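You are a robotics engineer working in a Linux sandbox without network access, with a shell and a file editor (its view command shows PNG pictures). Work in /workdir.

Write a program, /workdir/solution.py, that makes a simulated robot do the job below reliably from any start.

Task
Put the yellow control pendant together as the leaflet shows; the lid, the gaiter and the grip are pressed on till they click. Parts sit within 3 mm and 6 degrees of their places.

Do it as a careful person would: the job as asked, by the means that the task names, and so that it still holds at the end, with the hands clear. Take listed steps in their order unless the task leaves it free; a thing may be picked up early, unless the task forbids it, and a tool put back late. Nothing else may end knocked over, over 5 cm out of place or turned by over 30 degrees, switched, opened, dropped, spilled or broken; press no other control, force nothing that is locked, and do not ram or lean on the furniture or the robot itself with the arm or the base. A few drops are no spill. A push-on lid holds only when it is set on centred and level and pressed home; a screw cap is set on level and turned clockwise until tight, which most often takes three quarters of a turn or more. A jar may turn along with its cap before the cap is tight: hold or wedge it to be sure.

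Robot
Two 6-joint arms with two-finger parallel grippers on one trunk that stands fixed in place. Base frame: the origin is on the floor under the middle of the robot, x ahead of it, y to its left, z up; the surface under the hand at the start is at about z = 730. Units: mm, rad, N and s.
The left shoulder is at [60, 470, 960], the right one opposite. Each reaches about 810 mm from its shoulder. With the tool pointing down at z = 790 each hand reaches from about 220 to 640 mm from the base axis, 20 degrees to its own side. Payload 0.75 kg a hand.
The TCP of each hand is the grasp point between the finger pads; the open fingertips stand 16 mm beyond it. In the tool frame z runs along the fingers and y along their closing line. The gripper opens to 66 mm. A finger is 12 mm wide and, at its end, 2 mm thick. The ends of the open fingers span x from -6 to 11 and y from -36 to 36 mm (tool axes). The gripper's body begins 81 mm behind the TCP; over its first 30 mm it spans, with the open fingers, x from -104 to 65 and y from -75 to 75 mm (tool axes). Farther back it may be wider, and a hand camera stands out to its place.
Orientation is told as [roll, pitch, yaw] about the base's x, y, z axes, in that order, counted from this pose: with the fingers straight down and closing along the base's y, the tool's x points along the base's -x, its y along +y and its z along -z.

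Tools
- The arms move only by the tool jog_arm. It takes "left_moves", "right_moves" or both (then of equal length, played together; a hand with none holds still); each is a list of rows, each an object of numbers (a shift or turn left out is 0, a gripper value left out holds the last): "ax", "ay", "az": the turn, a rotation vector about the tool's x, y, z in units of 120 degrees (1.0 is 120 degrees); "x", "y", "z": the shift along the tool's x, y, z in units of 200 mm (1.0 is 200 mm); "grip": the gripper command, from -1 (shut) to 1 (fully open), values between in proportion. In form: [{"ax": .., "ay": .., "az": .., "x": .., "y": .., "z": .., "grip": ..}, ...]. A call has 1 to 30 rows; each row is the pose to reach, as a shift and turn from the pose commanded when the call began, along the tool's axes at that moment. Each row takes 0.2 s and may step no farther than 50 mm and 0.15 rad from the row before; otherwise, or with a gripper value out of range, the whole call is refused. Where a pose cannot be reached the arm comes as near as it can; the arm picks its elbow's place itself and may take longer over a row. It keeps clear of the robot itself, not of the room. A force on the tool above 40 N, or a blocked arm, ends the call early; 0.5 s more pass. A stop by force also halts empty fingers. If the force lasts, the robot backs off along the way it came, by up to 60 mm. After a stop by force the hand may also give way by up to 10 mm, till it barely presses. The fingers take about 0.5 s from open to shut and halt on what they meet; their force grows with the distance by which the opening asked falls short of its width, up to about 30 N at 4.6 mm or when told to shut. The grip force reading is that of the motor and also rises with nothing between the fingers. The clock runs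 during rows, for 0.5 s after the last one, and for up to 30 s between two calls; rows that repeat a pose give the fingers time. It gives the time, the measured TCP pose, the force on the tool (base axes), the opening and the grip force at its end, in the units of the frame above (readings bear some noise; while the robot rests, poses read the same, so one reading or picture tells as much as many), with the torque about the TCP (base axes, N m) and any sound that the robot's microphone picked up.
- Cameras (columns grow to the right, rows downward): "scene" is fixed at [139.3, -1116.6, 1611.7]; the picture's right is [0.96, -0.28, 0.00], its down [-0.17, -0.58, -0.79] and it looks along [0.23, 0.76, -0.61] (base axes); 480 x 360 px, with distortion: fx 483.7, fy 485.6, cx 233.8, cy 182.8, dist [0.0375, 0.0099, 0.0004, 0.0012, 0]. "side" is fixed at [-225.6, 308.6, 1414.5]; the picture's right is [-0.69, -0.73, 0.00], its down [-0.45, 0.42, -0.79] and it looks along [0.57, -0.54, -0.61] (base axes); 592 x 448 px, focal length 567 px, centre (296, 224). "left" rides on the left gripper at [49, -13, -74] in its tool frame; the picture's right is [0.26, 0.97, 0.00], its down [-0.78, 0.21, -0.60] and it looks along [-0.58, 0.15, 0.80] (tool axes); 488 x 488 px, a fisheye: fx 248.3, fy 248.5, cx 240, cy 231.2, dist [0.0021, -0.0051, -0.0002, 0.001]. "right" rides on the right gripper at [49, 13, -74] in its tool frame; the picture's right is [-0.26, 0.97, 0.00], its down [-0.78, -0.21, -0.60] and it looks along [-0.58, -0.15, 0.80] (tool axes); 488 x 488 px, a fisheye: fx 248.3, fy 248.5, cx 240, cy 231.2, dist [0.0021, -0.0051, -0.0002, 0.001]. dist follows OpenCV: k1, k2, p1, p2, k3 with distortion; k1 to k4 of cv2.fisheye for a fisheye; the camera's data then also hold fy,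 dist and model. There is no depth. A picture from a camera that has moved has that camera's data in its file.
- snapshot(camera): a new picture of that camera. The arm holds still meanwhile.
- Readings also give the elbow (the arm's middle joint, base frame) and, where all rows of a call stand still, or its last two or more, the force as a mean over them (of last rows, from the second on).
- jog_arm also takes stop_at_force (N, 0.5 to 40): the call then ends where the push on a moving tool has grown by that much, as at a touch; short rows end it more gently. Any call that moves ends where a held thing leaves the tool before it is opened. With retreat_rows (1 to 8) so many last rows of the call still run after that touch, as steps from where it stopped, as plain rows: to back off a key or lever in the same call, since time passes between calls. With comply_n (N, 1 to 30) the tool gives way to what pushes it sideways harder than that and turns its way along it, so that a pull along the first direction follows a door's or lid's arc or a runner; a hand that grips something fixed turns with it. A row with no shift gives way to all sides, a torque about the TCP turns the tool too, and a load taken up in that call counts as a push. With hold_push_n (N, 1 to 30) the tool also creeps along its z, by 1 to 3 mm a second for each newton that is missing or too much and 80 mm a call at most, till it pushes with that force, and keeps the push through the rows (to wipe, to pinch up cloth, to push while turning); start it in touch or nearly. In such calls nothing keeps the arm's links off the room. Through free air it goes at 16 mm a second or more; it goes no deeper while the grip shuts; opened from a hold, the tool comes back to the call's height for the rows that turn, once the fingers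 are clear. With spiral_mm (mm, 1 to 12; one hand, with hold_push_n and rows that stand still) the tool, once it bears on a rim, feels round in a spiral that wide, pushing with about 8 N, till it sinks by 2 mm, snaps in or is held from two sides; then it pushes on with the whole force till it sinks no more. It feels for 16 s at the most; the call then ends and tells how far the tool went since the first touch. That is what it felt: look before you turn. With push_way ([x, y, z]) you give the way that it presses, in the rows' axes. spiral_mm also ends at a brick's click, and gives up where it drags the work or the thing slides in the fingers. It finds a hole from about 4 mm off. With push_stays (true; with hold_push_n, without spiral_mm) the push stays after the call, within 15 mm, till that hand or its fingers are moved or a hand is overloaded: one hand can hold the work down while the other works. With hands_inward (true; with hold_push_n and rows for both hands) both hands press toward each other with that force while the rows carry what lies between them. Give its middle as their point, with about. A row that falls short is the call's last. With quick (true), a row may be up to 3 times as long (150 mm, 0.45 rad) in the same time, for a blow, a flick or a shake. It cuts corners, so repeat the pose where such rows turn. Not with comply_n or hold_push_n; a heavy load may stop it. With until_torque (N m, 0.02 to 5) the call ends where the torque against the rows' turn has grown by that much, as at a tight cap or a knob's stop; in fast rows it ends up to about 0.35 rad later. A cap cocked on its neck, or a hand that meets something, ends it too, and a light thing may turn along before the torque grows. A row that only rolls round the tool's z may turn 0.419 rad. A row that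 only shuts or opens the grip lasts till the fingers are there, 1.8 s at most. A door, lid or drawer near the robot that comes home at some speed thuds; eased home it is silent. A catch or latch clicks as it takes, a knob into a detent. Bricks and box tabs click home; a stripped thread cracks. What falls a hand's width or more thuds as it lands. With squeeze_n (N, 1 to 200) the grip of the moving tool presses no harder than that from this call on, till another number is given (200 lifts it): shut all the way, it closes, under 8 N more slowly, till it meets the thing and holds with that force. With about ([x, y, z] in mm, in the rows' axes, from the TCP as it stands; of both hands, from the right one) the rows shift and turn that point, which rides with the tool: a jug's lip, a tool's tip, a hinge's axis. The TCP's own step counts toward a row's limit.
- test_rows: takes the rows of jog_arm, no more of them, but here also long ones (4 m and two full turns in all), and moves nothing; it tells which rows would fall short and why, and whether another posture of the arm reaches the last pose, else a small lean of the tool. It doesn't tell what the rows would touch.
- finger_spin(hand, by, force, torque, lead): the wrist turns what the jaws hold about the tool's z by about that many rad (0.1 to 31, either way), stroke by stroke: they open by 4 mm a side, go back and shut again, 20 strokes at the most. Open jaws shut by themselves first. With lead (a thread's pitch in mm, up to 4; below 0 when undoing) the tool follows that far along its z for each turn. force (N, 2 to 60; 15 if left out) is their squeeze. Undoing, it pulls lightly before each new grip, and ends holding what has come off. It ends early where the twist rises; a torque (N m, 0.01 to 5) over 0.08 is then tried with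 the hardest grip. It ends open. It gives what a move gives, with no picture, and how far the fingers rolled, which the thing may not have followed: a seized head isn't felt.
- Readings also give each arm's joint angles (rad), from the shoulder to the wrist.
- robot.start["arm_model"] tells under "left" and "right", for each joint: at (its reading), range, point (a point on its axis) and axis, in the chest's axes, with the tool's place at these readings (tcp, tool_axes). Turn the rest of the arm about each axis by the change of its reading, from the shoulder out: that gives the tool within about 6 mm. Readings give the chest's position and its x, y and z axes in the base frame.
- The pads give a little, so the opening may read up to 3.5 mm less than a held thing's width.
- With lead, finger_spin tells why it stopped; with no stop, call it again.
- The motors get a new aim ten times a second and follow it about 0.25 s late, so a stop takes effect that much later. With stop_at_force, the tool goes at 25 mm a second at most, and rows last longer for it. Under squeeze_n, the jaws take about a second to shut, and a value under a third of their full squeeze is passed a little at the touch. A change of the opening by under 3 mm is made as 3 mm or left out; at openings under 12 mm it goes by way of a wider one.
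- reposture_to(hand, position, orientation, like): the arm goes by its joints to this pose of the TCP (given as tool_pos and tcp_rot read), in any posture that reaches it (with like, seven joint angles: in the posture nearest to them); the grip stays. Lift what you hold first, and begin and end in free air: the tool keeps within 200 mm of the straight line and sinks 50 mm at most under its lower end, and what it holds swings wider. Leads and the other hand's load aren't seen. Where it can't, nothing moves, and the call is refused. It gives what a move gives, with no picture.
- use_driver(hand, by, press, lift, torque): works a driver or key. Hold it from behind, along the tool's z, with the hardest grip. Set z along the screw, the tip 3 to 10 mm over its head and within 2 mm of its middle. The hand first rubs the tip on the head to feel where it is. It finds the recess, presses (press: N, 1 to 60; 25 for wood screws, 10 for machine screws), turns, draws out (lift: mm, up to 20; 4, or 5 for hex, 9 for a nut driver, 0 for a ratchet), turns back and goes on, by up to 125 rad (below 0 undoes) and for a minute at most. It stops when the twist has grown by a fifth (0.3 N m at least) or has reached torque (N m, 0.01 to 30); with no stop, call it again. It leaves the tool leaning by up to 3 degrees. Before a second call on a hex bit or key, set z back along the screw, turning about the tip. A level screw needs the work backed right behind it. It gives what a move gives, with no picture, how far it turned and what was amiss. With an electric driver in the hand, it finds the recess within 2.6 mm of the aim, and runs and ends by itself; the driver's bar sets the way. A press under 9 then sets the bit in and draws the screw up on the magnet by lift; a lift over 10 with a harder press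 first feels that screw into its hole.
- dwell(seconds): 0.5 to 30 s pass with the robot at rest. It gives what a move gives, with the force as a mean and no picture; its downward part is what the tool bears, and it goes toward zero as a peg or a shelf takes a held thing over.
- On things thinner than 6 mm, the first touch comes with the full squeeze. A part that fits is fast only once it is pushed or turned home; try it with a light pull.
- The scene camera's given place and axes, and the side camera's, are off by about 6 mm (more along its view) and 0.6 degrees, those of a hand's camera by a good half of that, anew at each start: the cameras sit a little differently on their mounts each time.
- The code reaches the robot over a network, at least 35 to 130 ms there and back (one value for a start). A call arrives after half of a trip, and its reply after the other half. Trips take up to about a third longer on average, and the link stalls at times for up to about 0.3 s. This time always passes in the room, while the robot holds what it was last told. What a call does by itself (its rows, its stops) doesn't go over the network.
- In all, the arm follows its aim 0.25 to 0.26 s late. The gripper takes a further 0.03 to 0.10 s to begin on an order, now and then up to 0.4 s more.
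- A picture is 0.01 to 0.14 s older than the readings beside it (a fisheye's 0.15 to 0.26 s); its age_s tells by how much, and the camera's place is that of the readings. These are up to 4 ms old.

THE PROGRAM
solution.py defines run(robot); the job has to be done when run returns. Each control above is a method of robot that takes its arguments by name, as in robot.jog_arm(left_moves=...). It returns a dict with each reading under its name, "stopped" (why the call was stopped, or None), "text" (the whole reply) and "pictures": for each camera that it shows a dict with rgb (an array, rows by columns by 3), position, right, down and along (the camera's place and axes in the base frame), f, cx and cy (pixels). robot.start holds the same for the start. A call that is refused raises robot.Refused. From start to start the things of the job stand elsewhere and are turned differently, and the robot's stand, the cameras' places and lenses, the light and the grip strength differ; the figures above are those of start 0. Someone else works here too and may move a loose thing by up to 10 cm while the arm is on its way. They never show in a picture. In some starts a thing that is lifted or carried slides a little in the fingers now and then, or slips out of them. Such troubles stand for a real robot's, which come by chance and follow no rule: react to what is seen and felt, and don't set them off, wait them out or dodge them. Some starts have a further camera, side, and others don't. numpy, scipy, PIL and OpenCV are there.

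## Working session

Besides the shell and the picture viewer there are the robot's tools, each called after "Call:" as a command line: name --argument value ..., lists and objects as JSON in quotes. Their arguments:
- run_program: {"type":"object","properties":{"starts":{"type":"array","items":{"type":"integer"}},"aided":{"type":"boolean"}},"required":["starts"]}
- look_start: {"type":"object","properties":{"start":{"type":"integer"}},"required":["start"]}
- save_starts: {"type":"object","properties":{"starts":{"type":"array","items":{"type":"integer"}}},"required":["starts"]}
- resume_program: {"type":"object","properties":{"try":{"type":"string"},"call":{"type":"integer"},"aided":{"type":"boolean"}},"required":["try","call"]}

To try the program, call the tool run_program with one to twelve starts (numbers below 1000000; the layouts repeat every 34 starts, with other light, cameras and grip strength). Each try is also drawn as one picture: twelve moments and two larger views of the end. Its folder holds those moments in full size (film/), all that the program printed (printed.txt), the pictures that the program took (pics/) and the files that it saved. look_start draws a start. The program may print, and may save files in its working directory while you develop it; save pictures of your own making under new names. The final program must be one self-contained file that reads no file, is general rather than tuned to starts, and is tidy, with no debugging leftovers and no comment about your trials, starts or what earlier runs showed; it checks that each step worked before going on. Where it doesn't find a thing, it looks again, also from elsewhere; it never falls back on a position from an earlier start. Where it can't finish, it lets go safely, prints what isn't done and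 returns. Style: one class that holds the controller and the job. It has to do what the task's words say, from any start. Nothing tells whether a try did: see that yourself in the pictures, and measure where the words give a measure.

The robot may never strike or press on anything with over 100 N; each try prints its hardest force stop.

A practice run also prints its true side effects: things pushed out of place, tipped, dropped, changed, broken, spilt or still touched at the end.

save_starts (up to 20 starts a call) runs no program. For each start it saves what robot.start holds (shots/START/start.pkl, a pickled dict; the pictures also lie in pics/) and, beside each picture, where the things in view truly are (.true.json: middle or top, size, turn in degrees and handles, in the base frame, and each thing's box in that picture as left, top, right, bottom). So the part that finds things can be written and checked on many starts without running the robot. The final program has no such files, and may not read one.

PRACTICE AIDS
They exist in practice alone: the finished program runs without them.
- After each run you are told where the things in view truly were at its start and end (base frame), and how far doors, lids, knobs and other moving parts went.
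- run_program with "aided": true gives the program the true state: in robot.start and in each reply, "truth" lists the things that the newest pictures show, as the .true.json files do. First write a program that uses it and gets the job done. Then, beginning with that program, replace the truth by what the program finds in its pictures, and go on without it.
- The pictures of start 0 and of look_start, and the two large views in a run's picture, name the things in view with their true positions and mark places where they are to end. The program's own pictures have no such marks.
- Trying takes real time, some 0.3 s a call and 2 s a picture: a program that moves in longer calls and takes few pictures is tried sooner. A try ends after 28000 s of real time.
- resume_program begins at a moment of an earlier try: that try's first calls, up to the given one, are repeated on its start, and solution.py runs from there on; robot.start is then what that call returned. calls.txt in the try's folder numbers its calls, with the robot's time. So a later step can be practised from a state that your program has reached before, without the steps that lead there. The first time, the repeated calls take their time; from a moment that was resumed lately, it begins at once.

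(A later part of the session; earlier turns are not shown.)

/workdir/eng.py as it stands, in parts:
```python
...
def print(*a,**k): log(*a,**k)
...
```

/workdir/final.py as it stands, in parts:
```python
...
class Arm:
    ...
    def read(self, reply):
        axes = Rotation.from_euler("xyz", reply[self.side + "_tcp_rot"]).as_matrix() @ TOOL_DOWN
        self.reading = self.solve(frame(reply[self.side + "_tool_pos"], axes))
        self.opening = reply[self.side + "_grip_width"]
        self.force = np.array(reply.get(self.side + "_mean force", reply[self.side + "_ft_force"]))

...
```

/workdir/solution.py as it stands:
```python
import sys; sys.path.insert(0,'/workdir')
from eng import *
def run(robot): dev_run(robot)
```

```bash
cd /workdir && sed -n 1250,1680p final.py
```

```text
        if norm(arm.pose[:3, 3] - PARKS[arm.side]) > 30:
            self.travel(arm, frame(PARKS[arm.side], TOOL_DOWN), grip=None if arm.load else OPEN)

    def make_way(self, arm):
        self.park(self.left if arm is self.right else self.right)

    def press(self, arm, forces):
        """Push straight down with each of some forces in turn and ease off again; tells whether it clicked."""
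        rest, lead = arm.aim, arm.rates(arm.angles).T @ -UP / STIFFNESS
        for force in forces:
            done = self.steer(arm, np.linspace(arm.aim, rest + force * lead, 5)[1:])
            if self.clicked or not done:
                break
        clicked = self.clicked
        if done:
            self.steer(arm, np.linspace(arm.aim, rest, 4)[1:])
        return clicked

    def grip(self, arm, opening, **options):
        return self.jog(arm, [arm.forward(arm.aim)] * 3, grip=opening, **options)

    # ------------------------------------------------------------ looking

    def look(self, arm):
        """A picture of a hand's camera, with its true pose and with the fingers marked."""
        picture = Picture(self.robot.snapshot(camera=arm.side)["pictures"][arm.side])
        picture.pose = arm.pose @ arm.mount
        picture.hide(fingers(round(arm.opening)), arm.pose)
        return picture

    def view(self, arm, point, distance, tilt=0.0, side=0.0, roll=0.0):
        """A picture of a point from about the asked direction, or None if the arm can't get there."""
        outward, scene = about_z(bearing(arm.shoulder, point)), self.scene()
        for farther, extra in product((0, 30), sorted(np.arange(-0.3, 0.85, 0.1), key=abs)):
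            axes = outward @ about_y(-extra) @ about_z(side) @ about_y(-tilt) @ about_z(roll - side) @ TOOL_DOWN
            tool = frame(point - axes @ (arm.mount[:3, 3] + (distance + farther) * SIGHT), axes)
            if arm.spare(tool) > 5 and arm.room(arm.solve(tool)) > 0.01 and self.room_at(arm, tool, scene) > 19:
                self.make_way(arm)
                self.travel(arm, tool)
                return self.look(arm)
        return None

    def sweep(self, spots, roll):
        """Pictures of some places on the table, each taken by the nearer hand if it can."""
        pictures = []
        for x, y in spots:
            point = np.array([x, y, TABLE_HEIGHT])
            for arm in sorted(self.arms, key=lambda arm: norm(point - arm.shoulder)):
                picture = self.view(arm, point, 290, roll=roll - bearing(arm.shoulder, point) / 2)
                if picture:
                    pictures.append(picture)
                    break
        return pictures

    def refit(self, thing, pictures, pose, spread=None, reaches=NEAR):
        """How well a thing's edges agree with pictures at best, near some pose, and the pose at which they do."""
        prior = information_in(pose, spread or thing.kind.spread, pose[:3, 3])
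        pose, agreement, _ = fit_shape(pictures, thing.solids, pose, prior, self.surroundings(thing), reaches)
        return agreement, pose

    def support(self, thing, pictures, pose):
        """How well some pictures agree with a thing's pose, when each may be a little off on its own."""
        return np.mean([self.refit(thing, picture, pose, SEATED, NEAR[2:])[0] for picture in pictures])

    def guesses(self, thing, pictures, area, fallen=False):
        """Poses within an area at which pictures show a thing's colours; a fallen one may lie in any way and on other things."""
        kind, stances = thing.kind, [frame(UP * height) for height in thing.kind.rests]
        if fallen:
            stances = [shifted(stance, height * UP) for height in (0, 20, 45)
                       for stance in (frame(), *(kind.laid(fall.tipped()) for fall in kind.falls))]
        patterns = [Pattern(thing.solids, stance) for stance in stances]
        for picture in pictures:
            blind = (TABLE, GOLD, MIRROR, patterns[0].main) if fallen else range(len(PALETTE))
            backdrop = picture.backdrop(self.surroundings(thing), blind)
            for pattern, stance in zip(patterns, stances):
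                turns = LEAFLET_TURNS if kind is LEAFLET else (0, 2 * np.pi / (1 if lean(stance) else kind.symmetry))
                for score, place in pattern.match(picture, *backdrop, area, turns):
                    place = place if thing.pose is None or fallen else kind.turned_like(place, thing.pose)
                    for yaw in (0, np.pi) if kind in (BOARD, LID) and not lean(stance) else (0,):
                        yield score, picture, place @ frame(yaw=yaw) @ stance

    def candidates(self, thing, pictures, area, **how):
        """Poses that a thing may have within an area, each with how well its colours and its edges agree."""
        for score, picture, pose in self.guesses(thing, pictures, area):
            yield (score, 1.0, pose) if thing is self.leaflet else (score, *self.refit(thing, picture, pose, **how))

    def find(self, thing, pictures, **how):
        """Look for a thing all over some pictures; tells whether they show it."""
        area = LEAFLET_AREA if thing is self.leaflet else WORK_AREA
        found = self.candidates(thing, pictures, area, **how)
        confidence, pose = best_of((score * agreement, pose) for score, agreement, pose in found)
        if confidence > thing.kind.sure:
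            thing.pose = pose
        return confidence > thing.kind.sure

    def locate(self, thing, picture, **how):
        """Find a thing again, where it was or nearby; tells whether the picture shows it."""
        agreement, pose = self.refit(thing, picture, thing.pose, **how)
        if agreement < 0.72:
            found = self.candidates(thing, [picture], thing.pose[:2, 3] + [[-130], [130]], **how)
            agreement, pose = best_of([(agreement, pose), *((fit - 0.08, other) for score, fit, other in found
                                                           if score * fit > 0.7 * thing.kind.sure)])
        if agreement > 0.3:
            thing.pose = pose
        return agreement > 0.3

    def review(self, picture, *without, within=300):
        """Follow up things that a picture should show and does not; tells whether one has moved."""
        moved = False
        for thing in self.things:
            if thing.pose is None or thing in (self.leaflet, *without) or norm(thing.pose[:3, 3] - picture.pose[:3, 3]) > within:
                continue
            if picture.shows(picture.project(apply(thing.pose, thing.kind.points))).mean() > 0.7:
                before = thing.pose
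                if self.refit(thing, picture, before)[0] < 0.3 and self.locate(thing, picture):
                    moved |= differ(before, thing.pose, 10, 0.3)
        return moved

    def search(self, things):
        """Look for some things all over the table, twice if need be; gives those still missing."""
        for spots, roll in zip(SWEEPS, (0, 0.9)):
            if things:
                pictures = self.sweep(spots, roll)
                things = [thing for thing in things if not self.find(thing, pictures)]
        return things

    def take_stock(self):
        """After a surprise, see anew where the case is and what lies round the place of the surprise."""
        place, self.surprise = self.surprise, None
        if place is not None:
            pictures = self.sweep([self.case.pose[:2, 3], place], 0)
            if not any(self.locate(self.case, picture, reaches=FAR) for picture in pictures) and self.search([self.case]):
                raise Trouble("the case was not found")
            for picture in pictures:
                self.review(picture, self.case, within=420)

    def fit_fallen(self, thing, pictures, guesses):
        """For the likeliest guesses of a fallen part: the score, how well pictures agree, and the pose that is fitted to them.

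        A pose in which the part lies squarely on the table is trusted more than others.
        """
        points = thing.kind.points
        for score, source, guess in sorted(guesses, key=lambda guess: -guess[0])[:20]:
            guessed = apply(guess, points)[:, 2]
            grounded = int(guessed.min() < TABLE_HEIGHT + 10)
            for spread, reaches, handicap in [(ON_TABLE, NEAR, 0)] * grounded + [(DROPPED, FAR, 0.02)]:
                pose = self.refit(thing, pictures or source, guess, spread, reaches)[1]
                placed = apply(pose, points)
                if handicap and not (grounded and np.abs(placed[:, 2] - guessed).max() < 3.5):
                    handicap = 0.1
                if min(clearance(placed, self.scene(thing)), placed[:, 2].min() - TABLE_HEIGHT) > -4:
                    yield score, self.support(thing, pictures or [source], pose) - handicap, pose

    def examine(self, thing, place):
        """Look from three sides at a place where a fallen part may lie; tells whether it does."""
        for arm in sorted(self.arms, key=lambda arm: norm(place - arm.shoulder) + 150 * (arm is self.left)):
            pictures = [picture for view in SEAT_VIEWS if (picture := self.view(arm, place, *view))]
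            if len(pictures) > 1:
                guesses = list(self.guesses(thing, pictures, place[:2] + [[-60], [60]], True))
                if norm((place - thing.goal[:3, 3])[:2]) < 30:
                    guesses += [(1.0, None, pose) for pose in (thing.goal, *thing.perches)]
                agreement, pose = best_of(fit[1:] for fit in self.fit_fallen(thing, pictures, guesses))
                thing.pose = pose if agreement > 0.25 + thing.kind.sure / 2 else None
                break
        return thing.pose is not None

    def recover(self, thing):
        """Find a part that was dropped or has gone: in its seat, where it was last, or anywhere on the table."""
        if norm((thing.lost_at - thing.goal[:3, 3])[:2]) < 30 and self.examine(thing, thing.goal[:3, 3]):
            return
        for spots, roll in zip(([thing.lost_at[:2]], *SWEEPS), (0, 0, 0.9)):
            fits = self.fit_fallen(thing, None, self.guesses(thing, self.sweep(spots, roll), WORK_AREA, True))
            tried = []
            for score, agreement, pose in sorted(fits, key=lambda fit: -fit[0] * fit[1]):
                if score * agreement > 0.3 * thing.kind.sure and all(norm(pose[:2, 3] - place) > 50 for place in tried):
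                    tried.append(pose[:2, 3])
                    if len(tried) <= 2 and self.examine(thing, pose[:3, 3]):
                        return
        raise Trouble(f"the {thing.kind.name} was not found")

    def see_load(self, arm, picture):
        """Fit the pose of a held part, which may have slid or swung in the fingers; tells whether it still sits well."""
        load, kind, firm = arm.load, arm.load.thing.kind, abs(arm.opening - arm.load.seen_at) < 0.8
        held, spin = arm.pose @ load.pose, SPIN * (kind is KEYPAD)
        moved = [shifted(held, -drop * UP) for drop in (8, 16, 26, 38)]
        if kind in (BOARD, LID):
            moved += [arm.pose @ frame(FINGERTIP, about_y(angle)) @ frame(-FINGERTIP) @ load.pose for angle in SWINGS]
        solids, best, clear, found = load.shape(arm.opening), 0.25, False, None
        for guess, spread, reaches, handicap in ((held, HELD, NEAR[-2:], 0), (held, HELD + spin, NEAR, 0.1 * firm),
                                                 *((guess, SLID + spin, FAR, 0.08 + 0.17 * firm) for guess in (held, *moved))):
            if best + handicap > 0.9 or guess is not held and best > 0.4:
                break
            pose, agreement, _ = fit_shape(picture, solids, guess, information_in(load.pose, spread, FINGERTIP), self.scene(), reaches)
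            if agreement - handicap > best and not differ(guess, pose, 14, 0.6):
                best, clear, found = agreement - handicap, agreement > 0.55 or not firm, inverse(arm.pose) @ pose
        if not clear:
            return firm and (found is not None or kind is not LID)
        load.pose, load.seen_at = found, arm.opening
        return not differ(held, arm.pose @ found, np.inf, 0.3)

    def see_on_work(self, thing, pictures):
        """Fit the pose of a part that lies in its seat or near it; gives how well the pictures agree."""
        kind = thing.kind
        fits = [self.refit(thing, pictures, thing.goal, SEATED)]
        seated = self.support(thing, pictures, fits[0][1])
        for guess in (thing.pose, *thing.perches) if fits[0][0] < 0.75 and len(pictures) > 1 else ():
            agreement, pose = self.refit(thing, pictures, guess, ASKEW, FAR)
            rests = abs(clearance(apply(pose, kind.points), self.scene(thing))) < 3
            if rests and not differ(guess, pose, 25, 0.7) and self.support(thing, pictures, pose) > seated + 0.06:
                fits.append((agreement - 0.12, pose))
        thing.pose = best_of(fits)[1]
        return self.support(thing, pictures, thing.pose)

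    # ------------------------------------------------------------ getting ready

    def find_fingers(self, arm):
        """Learn the seat of a hand's camera from the outline of its fingers."""
        information = np.diag(MOUNT_SPREAD ** -2.0)
        for opening in (24, OPEN):
            self.grip(arm, opening)
            picture = self.look(arm)
            picture.hidden[:HAND_ROW] = 0
            tool, _, information = fit_shape(picture, fingers(round(arm.opening)), arm.pose, information, reaches=FAR)
            arm.mount = inverse(tool) @ picture.pose
        arm.finger_sighting = inverse(arm.mount), surety(information, [0.3, 0.3, 0.3, 0.005, 0.005, 0.005])

    def calibrate(self):
        """Fit both arms' offsets, their cameras' seats and the case's pose to all sightings; gives the misfit that is left."""
        def misfits(change):
            case = self.case.pose @ step(change[:6])
            return np.r_[case[2, :2] / 0.001, (case[2, 3] - TABLE_HEIGHT) / 0.5,
                         self.right.misfits(change[6:18], case), self.left.misfits(change[18:], case)]

        scale = np.repeat([1, 0.01, *2 * [0.01, 0.01, 1, 0.01]], 3)
        fit = least_squares(misfits, np.zeros(30), x_scale=scale, ftol=1e-3, max_nfev=20)
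        self.case.pose = self.case.pose @ step(fit.x[:6])
        for arm, change in zip(self.arms, np.split(fit.x[6:], 2)):
            arm.offsets, arm.mount = arm.offsets + change[:6], arm.mount @ step(change[6:])
        return fit.fun.std()

    @staticmethod
    def label_evidence(picture, pose):
        """Above zero if a picture shows the label on the case's front wall or a bare back wall; below zero the other way round."""
        evidence = 0.0
        for sign, turned in zip((1, -1), CASE.turns):
            wall = pose @ turned
            middle, beside = apply(wall, LABEL), apply(wall, LABEL + np.sign(LABEL) * [50, 0, 0])
            facing, pixels = unit(middle - picture.pose[:3, 3]) @ wall[:3, 1], picture.project(np.stack([middle, beside]))
            paler = np.diff(tone(picture.sample(pixels))[..., 2], axis=0)[0]
            evidence += sign * np.mean((paler - 0.3) * picture.shows(pixels).all(0) * (facing - 0.15).clip(0))
        return evidence

    def learn_arms(self):
        """Learn the arms' errors and the case's pose from views of the case; tells whether these agree."""
        for spot in [(430, -170), *SWEEPS[0][::-1]]:
            pictures = self.sweep([spot], 0)
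            self.find(self.leaflet, pictures)
            if self.find(self.case, pictures, spread=UNSURE, reaches=FAR):
                break
        else:
            return False
        label = 0.0
        for arm in self.arms:
            for view in CASE_VIEWS[arm.side]:
                picture, expected = self.view(arm, apply(self.case.pose, 30 * UP), *view), self.case.pose
                if picture and self.locate(self.case, picture, spread=UNSURE, reaches=FAR):
                    seen, _, information = fit_shape(picture, CASE.solids, self.case.pose, UNSURE, reaches=NEAR[2:])
                    arm.sightings.append((arm.reading, inverse(picture.pose) @ seen, surety(information, [0.2] * 3 + [0.0015] * 3)))
                    label += self.label_evidence(picture, seen)
                    self.case.pose = expected
                    if self.calibrate() > 2.6:
                        return False
        self.case.pose = self.case.pose @ CASE.turns[int(label < 0)]
        return len(self.right.sightings) >= 4 and len(self.left.sightings) >= 2 and abs(label) > 0.02

    def get_ready(self):
        """Learn the robot's own errors, and find all the things."""
        for arm in self.arms[::-1]:
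            self.park(arm)
            self.find_fingers(arm)
        mounts = [arm.mount for arm in self.arms]
        for _ in range(4):
            for arm, mount in zip(self.arms, mounts):
                arm.offsets, arm.mount, arm.sightings = np.zeros(6), mount, []
            if self.learn_arms():
                break
        else:
            raise Trouble("the case was not seen clearly")
        self.search([thing for thing in self.things if thing is not self.case])
        feet = np.vstack([apply(pose, skin(solids, 50)) for solids, pose in self.scene()])
        self.table = np.percentile(feet[feet[:, 2] < TABLE_HEIGHT + 14, :2], (0, 100), 0).clip((STAND_FRONT + 10, -np.inf))

    # ------------------------------------------------------------ planning

    def pose_cost(self, arm, tool, opening, above, scene):
        """How awkward it is to work at a pose and to come down to it; infinite where that can't be done."""
        if tool[2, 2] > -0.6:
            return np.inf
        top = shifted(tool, above * UP)
        spare = min(arm.spare(tool), arm.spare(top))
        room = min(arm.room(arm.solve(tool)), arm.room(arm.solve(top))) if spare > 0 else -1
        if room < 0:
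            return np.inf
        tips, hand = apply(tool, finger_points(round(opening))), apply(tool, HAND_POINTS)
        tip_room = clearance(tips, scene, 6)
        hand_room = min(clearance(hand, scene, 25), hand[:, 2].min() - TABLE_HEIGHT)
        stand_room = self.stand_room(arm, tool, opening)
        if tip_room < 0.3 or hand_room < 6 or stand_room < 5:
            return np.inf
        return (max(0, 1 - stand_room / 20) ** 2 + max(0, 1 - spare / 30) ** 2 + max(0, 1 - room / 0.3) ** 2
                + (1 - tip_room / 6) ** 2 * 1.5 + (1 - hand_room / 25) ** 2)

    def ways(self, arm, turns, pose, holds, scene, above=25, margins=(3, 8), skews=SKEWS[:1]):
        """For each hold that the arm can have on a part at a pose: its cost, the part's turn and the fingers' margin."""
        found = {}
        for hold in holds:
            width, skewed = hold.grasp.width, [turn @ hold.pose @ skew @ inverse(hold.pose) for turn in turns for skew in skews]
            options = [(self.pose_cost(arm, pose @ turn @ hold.pose, width + 2 * margin, above, scene) - margin / 25, turn, margin)
                       for turn in skewed for margin in {min(margin, (OPEN - width) / 2) for margin in margins}]
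            for cost, turn, margin in sorted(options, key=lambda option: option[0]):
                if cost < np.inf and clearance(apply(pose @ turn @ hold.pose, finger_points(round(width))), scene, 1) > -1:
                    found[hold] = cost, turn, margin
                    break
        return found

    def picks(self, turns, pose, holds, scene):
        """The ways in which each arm can take a part; only if there are none may the hand come at it askew."""
        starts = {arm: self.ways(arm, turns, pose, holds, scene) for arm in self.arms}
        if any(starts.values()):
            return starts
        return {arm: self.ways(arm, turns, pose, holds, scene, 15, (3,), SKEWS) for arm in self.arms}

    @staticmethod
    def moves(arm, first, last, spot=None):
        """The plans for all holds that suit both ends of a move."""
        return [Plan(hold.cost + first[hold][0] + last[hold][0], arm, hold, first[hold][2], first[hold][1], last[hold][1], spot)
                for hold in first if hold in last]

    def free_spots(self, thing, scene, margin=7):
        """Poses in which a part can stand on the table, clear of other things; the handiest come first."""
        kind, (low, high) = thing.kind, self.table
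        cells, eye = grid(low - 4, high + 4, 2), UP * 1e4
        depth = cast(scene, eye, unit(lifted(cells, TABLE_HEIGHT) - eye).reshape(-1, 3))[0].reshape(cells.shape[:2])
        room = 2 * ndimage.distance_transform_edt(np.isinf(depth)) * np.all((cells >= low) & (cells <= high), -1)
        places, found = grid(low, high, 12).reshape(-1, 2), []
        for yaw in np.arange(0, 2 * np.pi / kind.symmetry - 0.01, np.pi / 12):
            index = ((places[:, None] + (kind.bulk @ about_z(yaw).T)[:, :2] - cells[0, 0]) / 2).round()
            least = ndimage.map_coordinates(room.T, np.moveaxis(index, -1, 0), order=0).min(1)
            costs = np.linalg.norm(places - RELAY, axis=1) / 400 + (1 - least / 25).clip(0) ** 2
            found += [(cost, frame([*place, TABLE_HEIGHT], yaw=yaw)) for cost, place in zip(costs[least > margin], places[least > margin])]
        given = []
        for _, spot in sorted(found, key=lambda pair: pair[0]):
            mark = np.r_[spot[:2, 3], 70 * spot[:2, 0]]
            if not given or np.linalg.norm(given - mark, axis=1).min() > 26:
                given.append(mark)
                yield spot

    def plan_rescue(self, thing):
        """A move that brings a part, just as it lies, from where none of its usual holds fits to a free spot."""
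        kind, scene = thing.kind, self.scene(thing)
        for (depth, margin), arm in product(((3, 2.5), (0.5, 1.5), (-1.5, 1)), self.arms):
            starts = self.ways(arm, [frame()], thing.pose, kind.loose_holds(thing.pose, depth), scene, 15, (margin,))
            best = sorted(starts, key=lambda hold: hold.cost + starts[hold][0])[:8]
            for spot in islice(self.free_spots(thing, scene, 14), 40) if best else ():
                plans = self.moves(arm, starts, self.ways(arm, kind.laid_like(thing.pose), spot, best, scene, margins=(4,)), spot)
                if plans:
                    return cheapest(plans)
        raise Trouble(f"the {kind.name} is out of reach")

    def plan_righting(self, thing):
        """The next move of a fallen part: onto its foot if that can be done, or else to lie where it can."""
        kind, scene = thing.kind, self.scene(thing)
        fall, turned = min(product(kind.falls, kind.turns), key=lambda pair: lean(thing.pose @ pair[1] @ inverse(pair[0].tipped())))
        if not any(self.picks([turned], thing.pose, fall.holds, scene).values()):
            return self.plan_rescue(thing)
        spots = list(islice(self.free_spots(thing, scene, 10), 60))

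        def tippings(pose, less, places):
            starts = self.picks([turned], pose, fall.holds, scene)
            rests, plans = [turn @ kind.laid(fall.tipped(less)) for turn in kind.turns[::kind.symmetry // 12 or 1]], []
            for spot, rest, arm in product(places, rests, self.arms):
                for plan in self.moves(arm, starts[arm], self.ways(arm, [rest], spot, starts[arm], scene, margins=(4,)), spot):
                    plan.cost += (np.arccos(-(rest @ plan.hold.pose)[2, 2]) / 0.6) ** 2 + cramped(spot @ rest, kind, scene)
                    plans.append(plan)
                if len(plans) > 150:
                    break
            return sorted(plans, key=lambda plan: plan.cost)

        for plan in tippings(thing.pose, RIGHTING, spots):
            return plan
        for spot in spots:
            for plan in {plan.last_turn.tobytes(): plan for plan in tippings(thing.pose, 0, [spot])[::-1]}.values():
                onward = tippings(spot @ plan.last_turn @ inverse(turned), RIGHTING, spots[:8])
                if onward and onward[0].cost < 6:
                    return plan
        return self.plan_rescue(thing)

    def plan(self, thing):
        """The next move of a part: to its seat if an arm can do that well, or else to a better spot on the table.

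        A part that leans may have to be set down leaning, to tip onto its foot there.
        """
        kind, scene = thing.kind, self.scene(thing)
        if kind.falls and lean(thing.pose) > 0.9:
            return self.plan_righting(thing)

        def ways(arm, pose, holds, **how):
            return self.ways(arm, kind.turns, pose, holds, scene, **how)

        usable = [hold for hold in thing.holds if not (thing.snagged and hold.grasp.seats)]
        starts = self.picks(kind.turns, thing.pose, usable, scene)
        seats = ways(self.right, shifted(thing.goal, kind.drop * UP), [hold for hold in thing.holds if hold.grasp.seats],
                     above=min(kind.hover + 8, 65), margins=(1.5,))
        if not seats:
            raise Trouble(f"the seat of the {kind.name} is out of reach")
        ideal = min(hold.cost + way[0] for hold, way in seats.items())
        plans, rests = self.moves(self.right, starts[self.right], seats), [kind.turns]
        if lean(thing.pose) > 0.15:
            rests.append([kind.laid(frame(yaw=-heading(thing.pose)) @ frame(axes=thing.pose[:3, :3]))])
        for tried, spot in enumerate(self.free_spots(thing, scene) if any(starts.values()) else ()):
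            if plans and cheapest(plans).cost < ideal + DETOUR + tried / 40:
                break
            firsts = [plan for arm, turns in product(self.arms, rests)
                      for plan in self.moves(arm, starts[arm], self.ways(arm, turns, spot, starts[arm], scene, margins=(3,)), spot)]
            for plan in firsts:
                plan.cost += 2 * (lean(plan.last_turn) > 0.15)
            if firsts:
                first = cheapest(firsts)
                onward = [plan.cost for plan in self.moves(self.right, ways(self.right, spot, seats), seats)]
                if first.arm is self.left and min(onward, default=9) > ideal + 2:
                    onward += [ideal + DETOUR + 1 + hold.cost + way[0] for hold, way in ways(self.right, spot, thing.holds).items()]
```

```bash
cd /workdir && sed -n 1680,2060p final.py
```

```text
                    onward += [ideal + DETOUR + 1 + hold.cost + way[0] for hold, way in ways(self.right, spot, thing.holds).items()]
                if onward:
                    first.cost += min(onward) + DETOUR + cramped(spot, kind, scene)
                    plans.append(first)
        return cheapest(plans) if plans else self.plan_rescue(thing)

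    # ------------------------------------------------------------ handling parts

    def reach_for(self, thing):
        """Bring a hand over a part and see it from close by; gives the plan that holds good then.

        A part that seems out of reach is looked for anew, since a far view may have misplaced it.
        """
        surveyed = False
        for _ in range(6):
            if thing.pose is None:
                self.recover(thing)
            try:
                plan, planned = self.plan(thing), thing.pose
            except Trouble:
                thing.lose(thing.pose)
                raise
            if plan.spot is not None and not surveyed:
                surveyed = True
                if any(self.review(picture, thing, within=420) for picture in self.sweep([plan.spot[:2, 3]], 0)):
                    continue
            arm, pose = plan.arm, planned @ plan.first_turn
            self.make_way(arm)
            tool = pose @ plan.hold.pose
            self.travel(arm, shifted(tool, self.headroom(tool, OPEN, thing.top(pose, plan.hold.grasp) + 25, 9) * UP), grip=OPEN)
            picture = self.look(arm)
            if not self.locate(thing, picture, spread=tuple(np.maximum(thing.kind.spread, CLOSE_UP))):
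                thing.lose(planned)
            elif not self.review(picture, thing) and not differ(planned, thing.pose, 12, 0.25):
                return plan
        raise Trouble(f"the {thing.kind.name} was not found")

    def sink(self, arm, target):
        """Go straight down to a pose, and ease off if something is in the way; gives the distance that is left."""
        free = arm.force[2]
        for _ in range(2):
            self.slide(arm, (target - arm.pose)[:3, 3] * UP)
            short = (arm.pose - target)[2, 3]
            if arm.force[2] > free + 2.2:
                self.slide(arm, max(short, 0.5) * UP)
                break
            if short < 0.9:
                break
        return short

    def touch(self, arm, expected):
        """Go down till the fingertips bear on something at about some pose; gives by how much higher that is."""
        free = max(arm.force[2], 0)
        for stride in ((arm.pose - expected)[2, 3], 1.5, 1.5, 1.5, 1.5, 1.5):
            self.slide(arm, -stride * UP)
            if arm.force[2] > free + BEARING:
                break
        return (arm.pose - expected)[2, 3]

    def squash(self, arm, gasket):
        """Ease the gasket up till it gives between the fingers; if it is snagged and gave only in the air, it would fall."""
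        start = arm.pose
        for _ in range(14):
            if arm.opening < 32 or (arm.pose - start)[2, 3] > 4:
                break
            self.slide(arm, 1.5 * UP)
        if arm.opening >= 32:
            gasket.snagged = True
            self.glide(arm, start)
        return 15 < arm.opening and not gasket.snagged

    def close_on(self, thing, plan, pose):
        """Shut the fingers on a part and give the pose that it has; for a gasket that lies flat, they first feel for the table."""
        arm, kind, grasp = plan.arm, thing.kind, plan.hold.grasp
        tool, top, opening = pose @ plan.hold.pose, thing.top(pose, grasp), grasp.width + 2 * plan.margin
        ready = self.headroom(tool, opening, min(top, 14) + 3, 2.5)
        self.grip(arm, opening, squeeze_n=200)
        self.glide(arm, shifted(tool, (ready + 6) * UP))
        self.settle(arm, shifted(tool, ready * UP), near=min(1.2, plan.margin / 2), square=0.02)
        if kind is GASKET and apply(pose, grasp.point)[2] < TABLE_HEIGHT + 6:
            short = self.touch(arm, shifted(tool, -0.5 * UP))
            pose = shifted(pose, short * UP)
            self.slide(arm, 1.5 * UP)
        else:
            short = self.sink(arm, shifted(tool, -(3 if kind is GASKET and plan.spot is not None else 0.4 + thing.deeper) * UP))
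        held = short < 4.5 and self.grip(arm, 0, squeeze_n=kind.squeeze) and 0.35 * grasp.width < arm.opening < grasp.width + 2
        if held and kind is GASKET and grasp.seats and norm((pose - thing.goal)[:2, 3]) > 25:
            held = self.squash(arm, thing)
        if not held:
            thing.deeper += 1.5 if arm.opening < 0.35 * grasp.width else -1.5 * (kind is GAITER)
            self.grip(arm, opening + 3)
            self.glide(arm, shifted(tool, (max(top, ready) + 15) * UP))
            raise Trouble(f"the fingers got no good hold of the {kind.name}")
        return pose

    def take(self, thing, plan):
        """Pick a part up and see how it sits in the fingers."""
        arm, grasp, nominal, self.clicked = plan.arm, plan.hold.grasp, inverse(plan.hold.pose), False
        try:
            pose = self.close_on(thing, plan, thing.pose @ plan.first_turn)
            off = apply(inverse(arm.pose) @ pose, grasp.point) - apply(nominal, grasp.point)
            arm.load, thing.pose = Load(thing, shifted(nominal, off * [1, 0, 1]), grasp.width, plan.last_turn), None
            heights = (2, 4) if self.threaded(arm) else (3, 12, 30)
            self.follow(arm, [arm.nearest(shifted(pose @ plan.hold.pose, height * UP)) for height in heights])
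            if not self.see_load(arm, self.look(arm)):
                raise Trouble(f"the {thing.kind.name} does not sit well in the fingers")
        except Trouble:
            thing.distrust(plan.hold)
            raise
        thing.snagged = False

    def let_go(self, arm, rise):
        """Open a little and go straight up."""
        load, arm.load = arm.load, None
        load.thing.pose = arm.pose @ load.pose
        self.grip(arm, min(OPEN, max(load.width, arm.opening) + 7))
        self.glide(arm, shifted(arm.pose, rise * UP))

    def set_aside(self, arm, spot):
        """Stand the held part on the table."""
        thing = arm.load.thing

        def tool(height):
            return shifted(spot, height * UP) @ inverse(arm.load.pose)

        self.travel(arm, tool(25))
        picture = self.look(arm)
        self.see_load(arm, picture)
        if self.review(picture) and clearance(apply(spot, thing.kind.bulk), self.scene()) < 8:
            raise Trouble(f"the place for the {thing.kind.name} is taken")
        self.settle(arm, tool(8), near=2, square=0.02)
        lowest = min(TABLE_HEIGHT, apply(tool(0), finger_points(round(arm.opening)))[:, 2].min() + 1)
        self.slide(arm, (tool(TABLE_HEIGHT - lowest - 1.5) - arm.pose)[:3, 3] * UP)
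        self.let_go(arm, thing.kind.height + 15)
        thing.pose = frame([*thing.pose[:2, 3], TABLE_HEIGHT], yaw=heading(thing.pose))
        if lean(spot) > 0.1:
            thing.lose(spot)

    def lay_down(self, arm):
        """Lower the held part right where it is, till it bears on something, and let go."""
        thing = arm.load.thing
        self.slide(arm, (TABLE_HEIGHT - arm.load.points(arm.pose)[:, 2].min()) * UP, stop_at_force=15)
        self.let_go(arm, thing.kind.height + 15)
        thing.lose(arm.pose)

    def put_down(self, arm):
        """Get rid of a held part safely, at the best free spot."""
        load, thing = arm.load, arm.load.thing
        if self.threaded(arm):
            return self.let_go(arm, thing.kind.arrival)
        held = arm.pose @ load.pose
        self.take_stock()
        rests, scene = thing.kind.turns if lean(held) < 0.9 else thing.kind.laid_like(held), self.scene()
        poses = [spot @ rest for spot in islice(self.free_spots(thing, scene), 80) for rest in rests]
        ease, pose = best_of((-self.pose_cost(arm, pose @ inverse(load.pose), load.width + 6, 25, scene), pose) for pose in poses)
        if pose is None or ease == -np.inf:
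            return self.lay_down(arm)
        self.set_aside(arm, pose)
        return thing.lose(arm.pose)

    @staticmethod
    def over_seat(arm, height):
        """The tool's pose that holds its part at some height above the seat."""
        return shifted(arm.load.thing.goal @ arm.load.turn, height * UP) @ inverse(arm.load.pose)

    @staticmethod
    def miss(arm):
        """How far the held part is from its seat."""
        return (arm.pose @ arm.load.pose - arm.load.thing.goal)[:3, 3]

    def threaded(self, arm):
        """Whether the hand holds the gasket by its sides round the stick; lifted off again, it would buckle and fall."""
        return arm.load.thing.kind is GASKET and arm.load.width > 50 and np.all(np.abs(self.miss(arm)) < (25, 25, 60))

    def see_work(self, arm):
        """See how the held part and the case stand to each other now."""
        picture, before, load = self.look(arm), self.case.pose, arm.load
        seen = self.see_load(arm, picture)
        if not self.locate(self.case, picture) or differ(before, self.case.pose, 8, 0.08):
            self.surprise = before[:2, 3]
            raise Trouble("the case is not where it was")
        if not seen or arm.opening < 0.6 * load.width and load.thing.kind is not GASKET:
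            raise Trouble(f"the {load.thing.kind.name} has slid too far in the fingers")

    def glance(self, arm):
        """Update the held part and the case from a picture, where it shows them well."""
        picture = self.look(arm)
        self.see_load(arm, picture)
        agreement, pose = self.refit(self.case, picture, self.case.pose)
        if agreement > 0.45 and not differ(pose, self.case.pose, 4, 0.03):
            self.case.pose = pose

    def line_up(self, arm):
        """Bring the held part exactly over its seat."""
        hover = arm.load.thing.kind.hover
        self.glide(arm, self.over_seat(arm, hover + 6))
        self.settle(arm, self.over_seat(arm, hover), near=1.5)
        self.see_work(arm)
        for _ in range(6):
            error = gap(arm.pose, self.over_seat(arm, hover))
            if norm(self.miss(arm)[:2]) < 0.5 and norm(error[3:]) < 0.012:
                break
            self.correct(arm, arm.pose @ step(0.8 * error))

    def trimmed(self, arm, aim, slack=0.9):
        """A commanded pose in which the wrist makes up for what the held part is off its seat sideways, unless that is resisted."""
        off, kind = self.miss(arm) * [1, 1, 0], arm.load.thing.kind
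        twist = turn_vector(self.over_seat(arm, 0) @ inverse(arm.pose))[2] * (kind.symmetry != ROUND)
        guided = self.miss(arm)[2] < (3 if kind is GAITER else min(kind.entry - 3, 20))
        if guided or arm.force @ unit(off) > min(4, kind.squeeze / 2):
            return aim
        return arm.rocked(aim, -unit(off) * min(0.7 * norm(off), 2) * (norm(off) > slack), twist * (abs(twist) > 0.004))

    def feel_down(self, arm):
        """Go down in small steps, and rub the part to and fro where it catches; tells whether it got to its seat."""
        kind, held, rubs, waits = arm.load.thing.kind, arm.load.pose, 0, 0
        for _ in range(90):
            height = self.miss(arm)[2]
            if height < kind.drop - 0.5:
                return True
            if arm.force[2] < BEARING + 0.7 + 0.2 * rubs:
                stride = 0.7 if arm.force[2] > BEARING else 3.0 if 7 < height < kind.entry - 6 else 1.1
                if height > kind.entry - 0.5 and norm(self.miss(arm)[:2]) > 0.6 and waits < 8:
                    stride, waits = 0, waits + 1
                if not self.jog(arm, [self.trimmed(arm, self.shifted_aim(arm, -stride * UP), 0.9 if stride else 0)] * 2):
                    break
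                if height - self.miss(arm)[2] > 0.5 * stride or arm.force[2] < BEARING:
                    continue
            if self.miss(arm)[2] < kind.drop + ((3.2 if kind is GAITER else 4) + 0.12 * rubs if kind.clicks else 1 + 0.25 * rubs):
                return True
            self.glance(arm)
            if rubs == len(RUBS) or arm.force[2] > 20 or differ(held, arm.load.pose, 4, 0.12):
                break
            if not self.wiggle(arm, self.trimmed(arm, arm.forward(arm.aim)), min(RUBS[rubs], kind.squeeze * 0.6)):
                break
            rubs += 1
        return False

    def press_home(self, arm):
        """Press the held part on till it clicks; while it won't, rub it about, and at last press harder."""
        self.grip(arm, 0, squeeze_n=200)
        for rub, forces in ((0, PRESSES[:-1]), (RUBS[0], PRESSES[:-1]), (RUBS[1], PRESSES)):
            if rub:
                self.wiggle(arm, self.trimmed(arm, arm.forward(arm.aim)), rub)
            if self.clicked or self.press(arm, forces):
                return True
        return False

    def press_lid(self, arm):
        """Let go of the lid and press it home from above, since fingers that hold its rim would bear on the gasket."""
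        rise = LID_FACE - apply(inverse(arm.load.pose), finger_points(round(arm.opening)))[:, 2].min()
        on_top = shifted(arm.pose, rise * UP)
        self.let_go(arm, rise + 9)
        self.grip(arm, 38)
        self.settle(arm, shifted(on_top, 5 * UP), near=2, square=0.03)
        self.touch(arm, on_top)
        self.press(arm, PRESSES)
        self.glide(arm, shifted(on_top, LID.arrival * UP))

    def lower(self, arm):
        """Ease the held part into its seat, and press it home if it is the gaiter or the grip; tells whether that worked."""
        kind, self.clicked = arm.load.thing.kind, False
        for height in (40, kind.entry + 8, kind.entry + 2):
            if self.miss(arm)[2] > height + 1.5:
                self.slide(arm, height * UP - self.miss(arm) * [0.6, 0.6, 1])
            if kind in (GASKET, GAITER) and height == kind.entry + 8 or abs(arm.opening - arm.load.seen_at) > 0.4 * arm.load.width:
                self.see_work(arm)
        if not self.feel_down(arm):
            return False
        if kind.clicks:
            return self.clicked or kind is LID or self.press_home(arm)
        self.see_load(arm, self.look(arm))
        return self.miss(arm)[2] < kind.drop + 4

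    def insert(self, thing, plan):
        """Bring the held part to its seat and let go of it there."""
        arm, kind = plan.arm, thing.kind
        if self.threaded(arm):
            arm.load.turn = inverse(thing.goal) @ kind.turned_like(thing.goal, arm.pose @ arm.load.pose)
            self.glide(arm, self.over_seat(arm, kind.entry + 3))
        else:
            across = self.case.pose[:3, 1] * np.sign(self.case.pose[:3, 1] @ (arm.shoulder - self.case.pose[:3, 3]))
            self.travel(arm, shifted(self.over_seat(arm, kind.arrival), across * (70 if kind is LID else 0)))
            self.see_work(arm)
            if kind is LID:
                self.glide(arm, self.over_seat(arm, kind.arrival))
        for _ in range(3):
            if differ(arm.load.pose, inverse(plan.hold.pose), 4, 0.1):
                if self.pose_cost(arm, self.over_seat(arm, kind.drop + 1), arm.load.width + 1, 15, self.scene()) == np.inf:
                    raise Trouble(f"the {kind.name} has slid too far in the fingers")
            if not self.threaded(arm):
                self.line_up(arm)
            if self.lower(arm) or self.threaded(arm):
                return self.press_lid(arm) if kind is LID and not self.clicked else self.let_go(arm, kind.arrival + 10)
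        thing.distrust(plan.hold)
        raise Trouble(f"the {kind.name} does not go into its seat")

    def seated(self, thing):
        near = thing.kind.apart(thing.pose, thing.goal) < (10 if thing.kind.clicks else thing.kind.tolerance)
        return near and (self.clicked or not thing.kind.clicks)

    def check_seat(self, arm, thing):
        """See that a part has stayed in its seat, from more sides if in doubt, and from then on count it as a piece of the case."""
        kind, pictures, agreement = thing.kind, [], 0.0
        self.grip(arm, OPEN)
        for view in (None, *SEAT_VIEWS):
            picture, before = self.view(arm, thing.goal[:3, 3], *view) if view else self.look(arm), self.case.pose
            if picture and self.locate(self.case, picture):
                for earlier in pictures:
                    earlier.pose = self.case.pose @ inverse(before) @ earlier.pose
                pictures.append(picture)
                agreement = self.see_on_work(thing, pictures)
                if len(pictures) == 3 or agreement > 0.7 and kind not in (KEYPAD, GASKET) and kind.apart(thing.pose, thing.goal) < 2:
                    break
        if agreement < 0.25:
            thing.lose(thing.goal)
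            raise Trouble(f"the {kind.name} is not seen in its seat")
        if not self.seated(thing) or agreement < thing.proof:
            thing.proof -= 0.1
            raise Trouble(f"the {kind.name} lies askew")
        if kind is BOARD:
            thing.seat = thing.seat @ step(gap(thing.goal, thing.pose).clip(-0.9, 0.9) * [1, 1, 0, 0, 0, 1])
        self.case.solids += [Moved(solid, inverse(self.case.pose) @ thing.goal) for solid in thing.solids]
        self.things.remove(thing)

    def fit(self, thing):
        """Take a part to its seat, by way of a better spot on the table if need be."""
        troubles = []
        for _ in range(14):
            try:
                for arm in self.arms:
                    if arm.load:
                        self.put_down(arm)
                self.take_stock()
                if thing.pose is None:
                    self.recover(thing)
                    if self.seated(thing):
                        return self.check_seat(self.right, thing)
                plan = self.reach_for(thing)
                self.take(thing, plan)
                if plan.spot is None:
                    self.insert(thing, plan)
                    return self.check_seat(plan.arm, thing)
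                self.set_aside(plan.arm, plan.spot @ plan.last_turn)
            except Trouble as trouble:
                troubles.append(str(trouble))
                if troubles.count(str(trouble)) > (1 if "found" in str(trouble) else 3):
                    break
        raise Trouble(", ".join(dict.fromkeys(troubles)) or f"the {thing.kind.name} could not be brought to its seat")

    def withdraw(self):
        """Leave the hands empty and clear of the work."""
        for arm in self.arms:
            for action in (self.put_down, self.lay_down, self.park):
                try:
                    if arm.load or action == self.park:
                        action(arm)
                except Trouble as trouble:
                    print(f"While withdrawing: {trouble}.")

    def run(self):
        try:
            self.get_ready()
            for part in self.parts:
                self.fit(part)
            print("The pendant is put together.")
        except Trouble as trouble:
            print(f"Stopped: {trouble}. Not fitted:", ", ".join(part.kind.name for part in self.parts if part in self.things))
        self.withdraw()


def run(robot):
    PendantJob(robot).run()
```

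```bash
cd /workdir && cp final.py solution.py && cp -r src src_b057 && python -c "import ast;ast.parse(open('solution.py').read());print('ok')"
```

```text
ok
```

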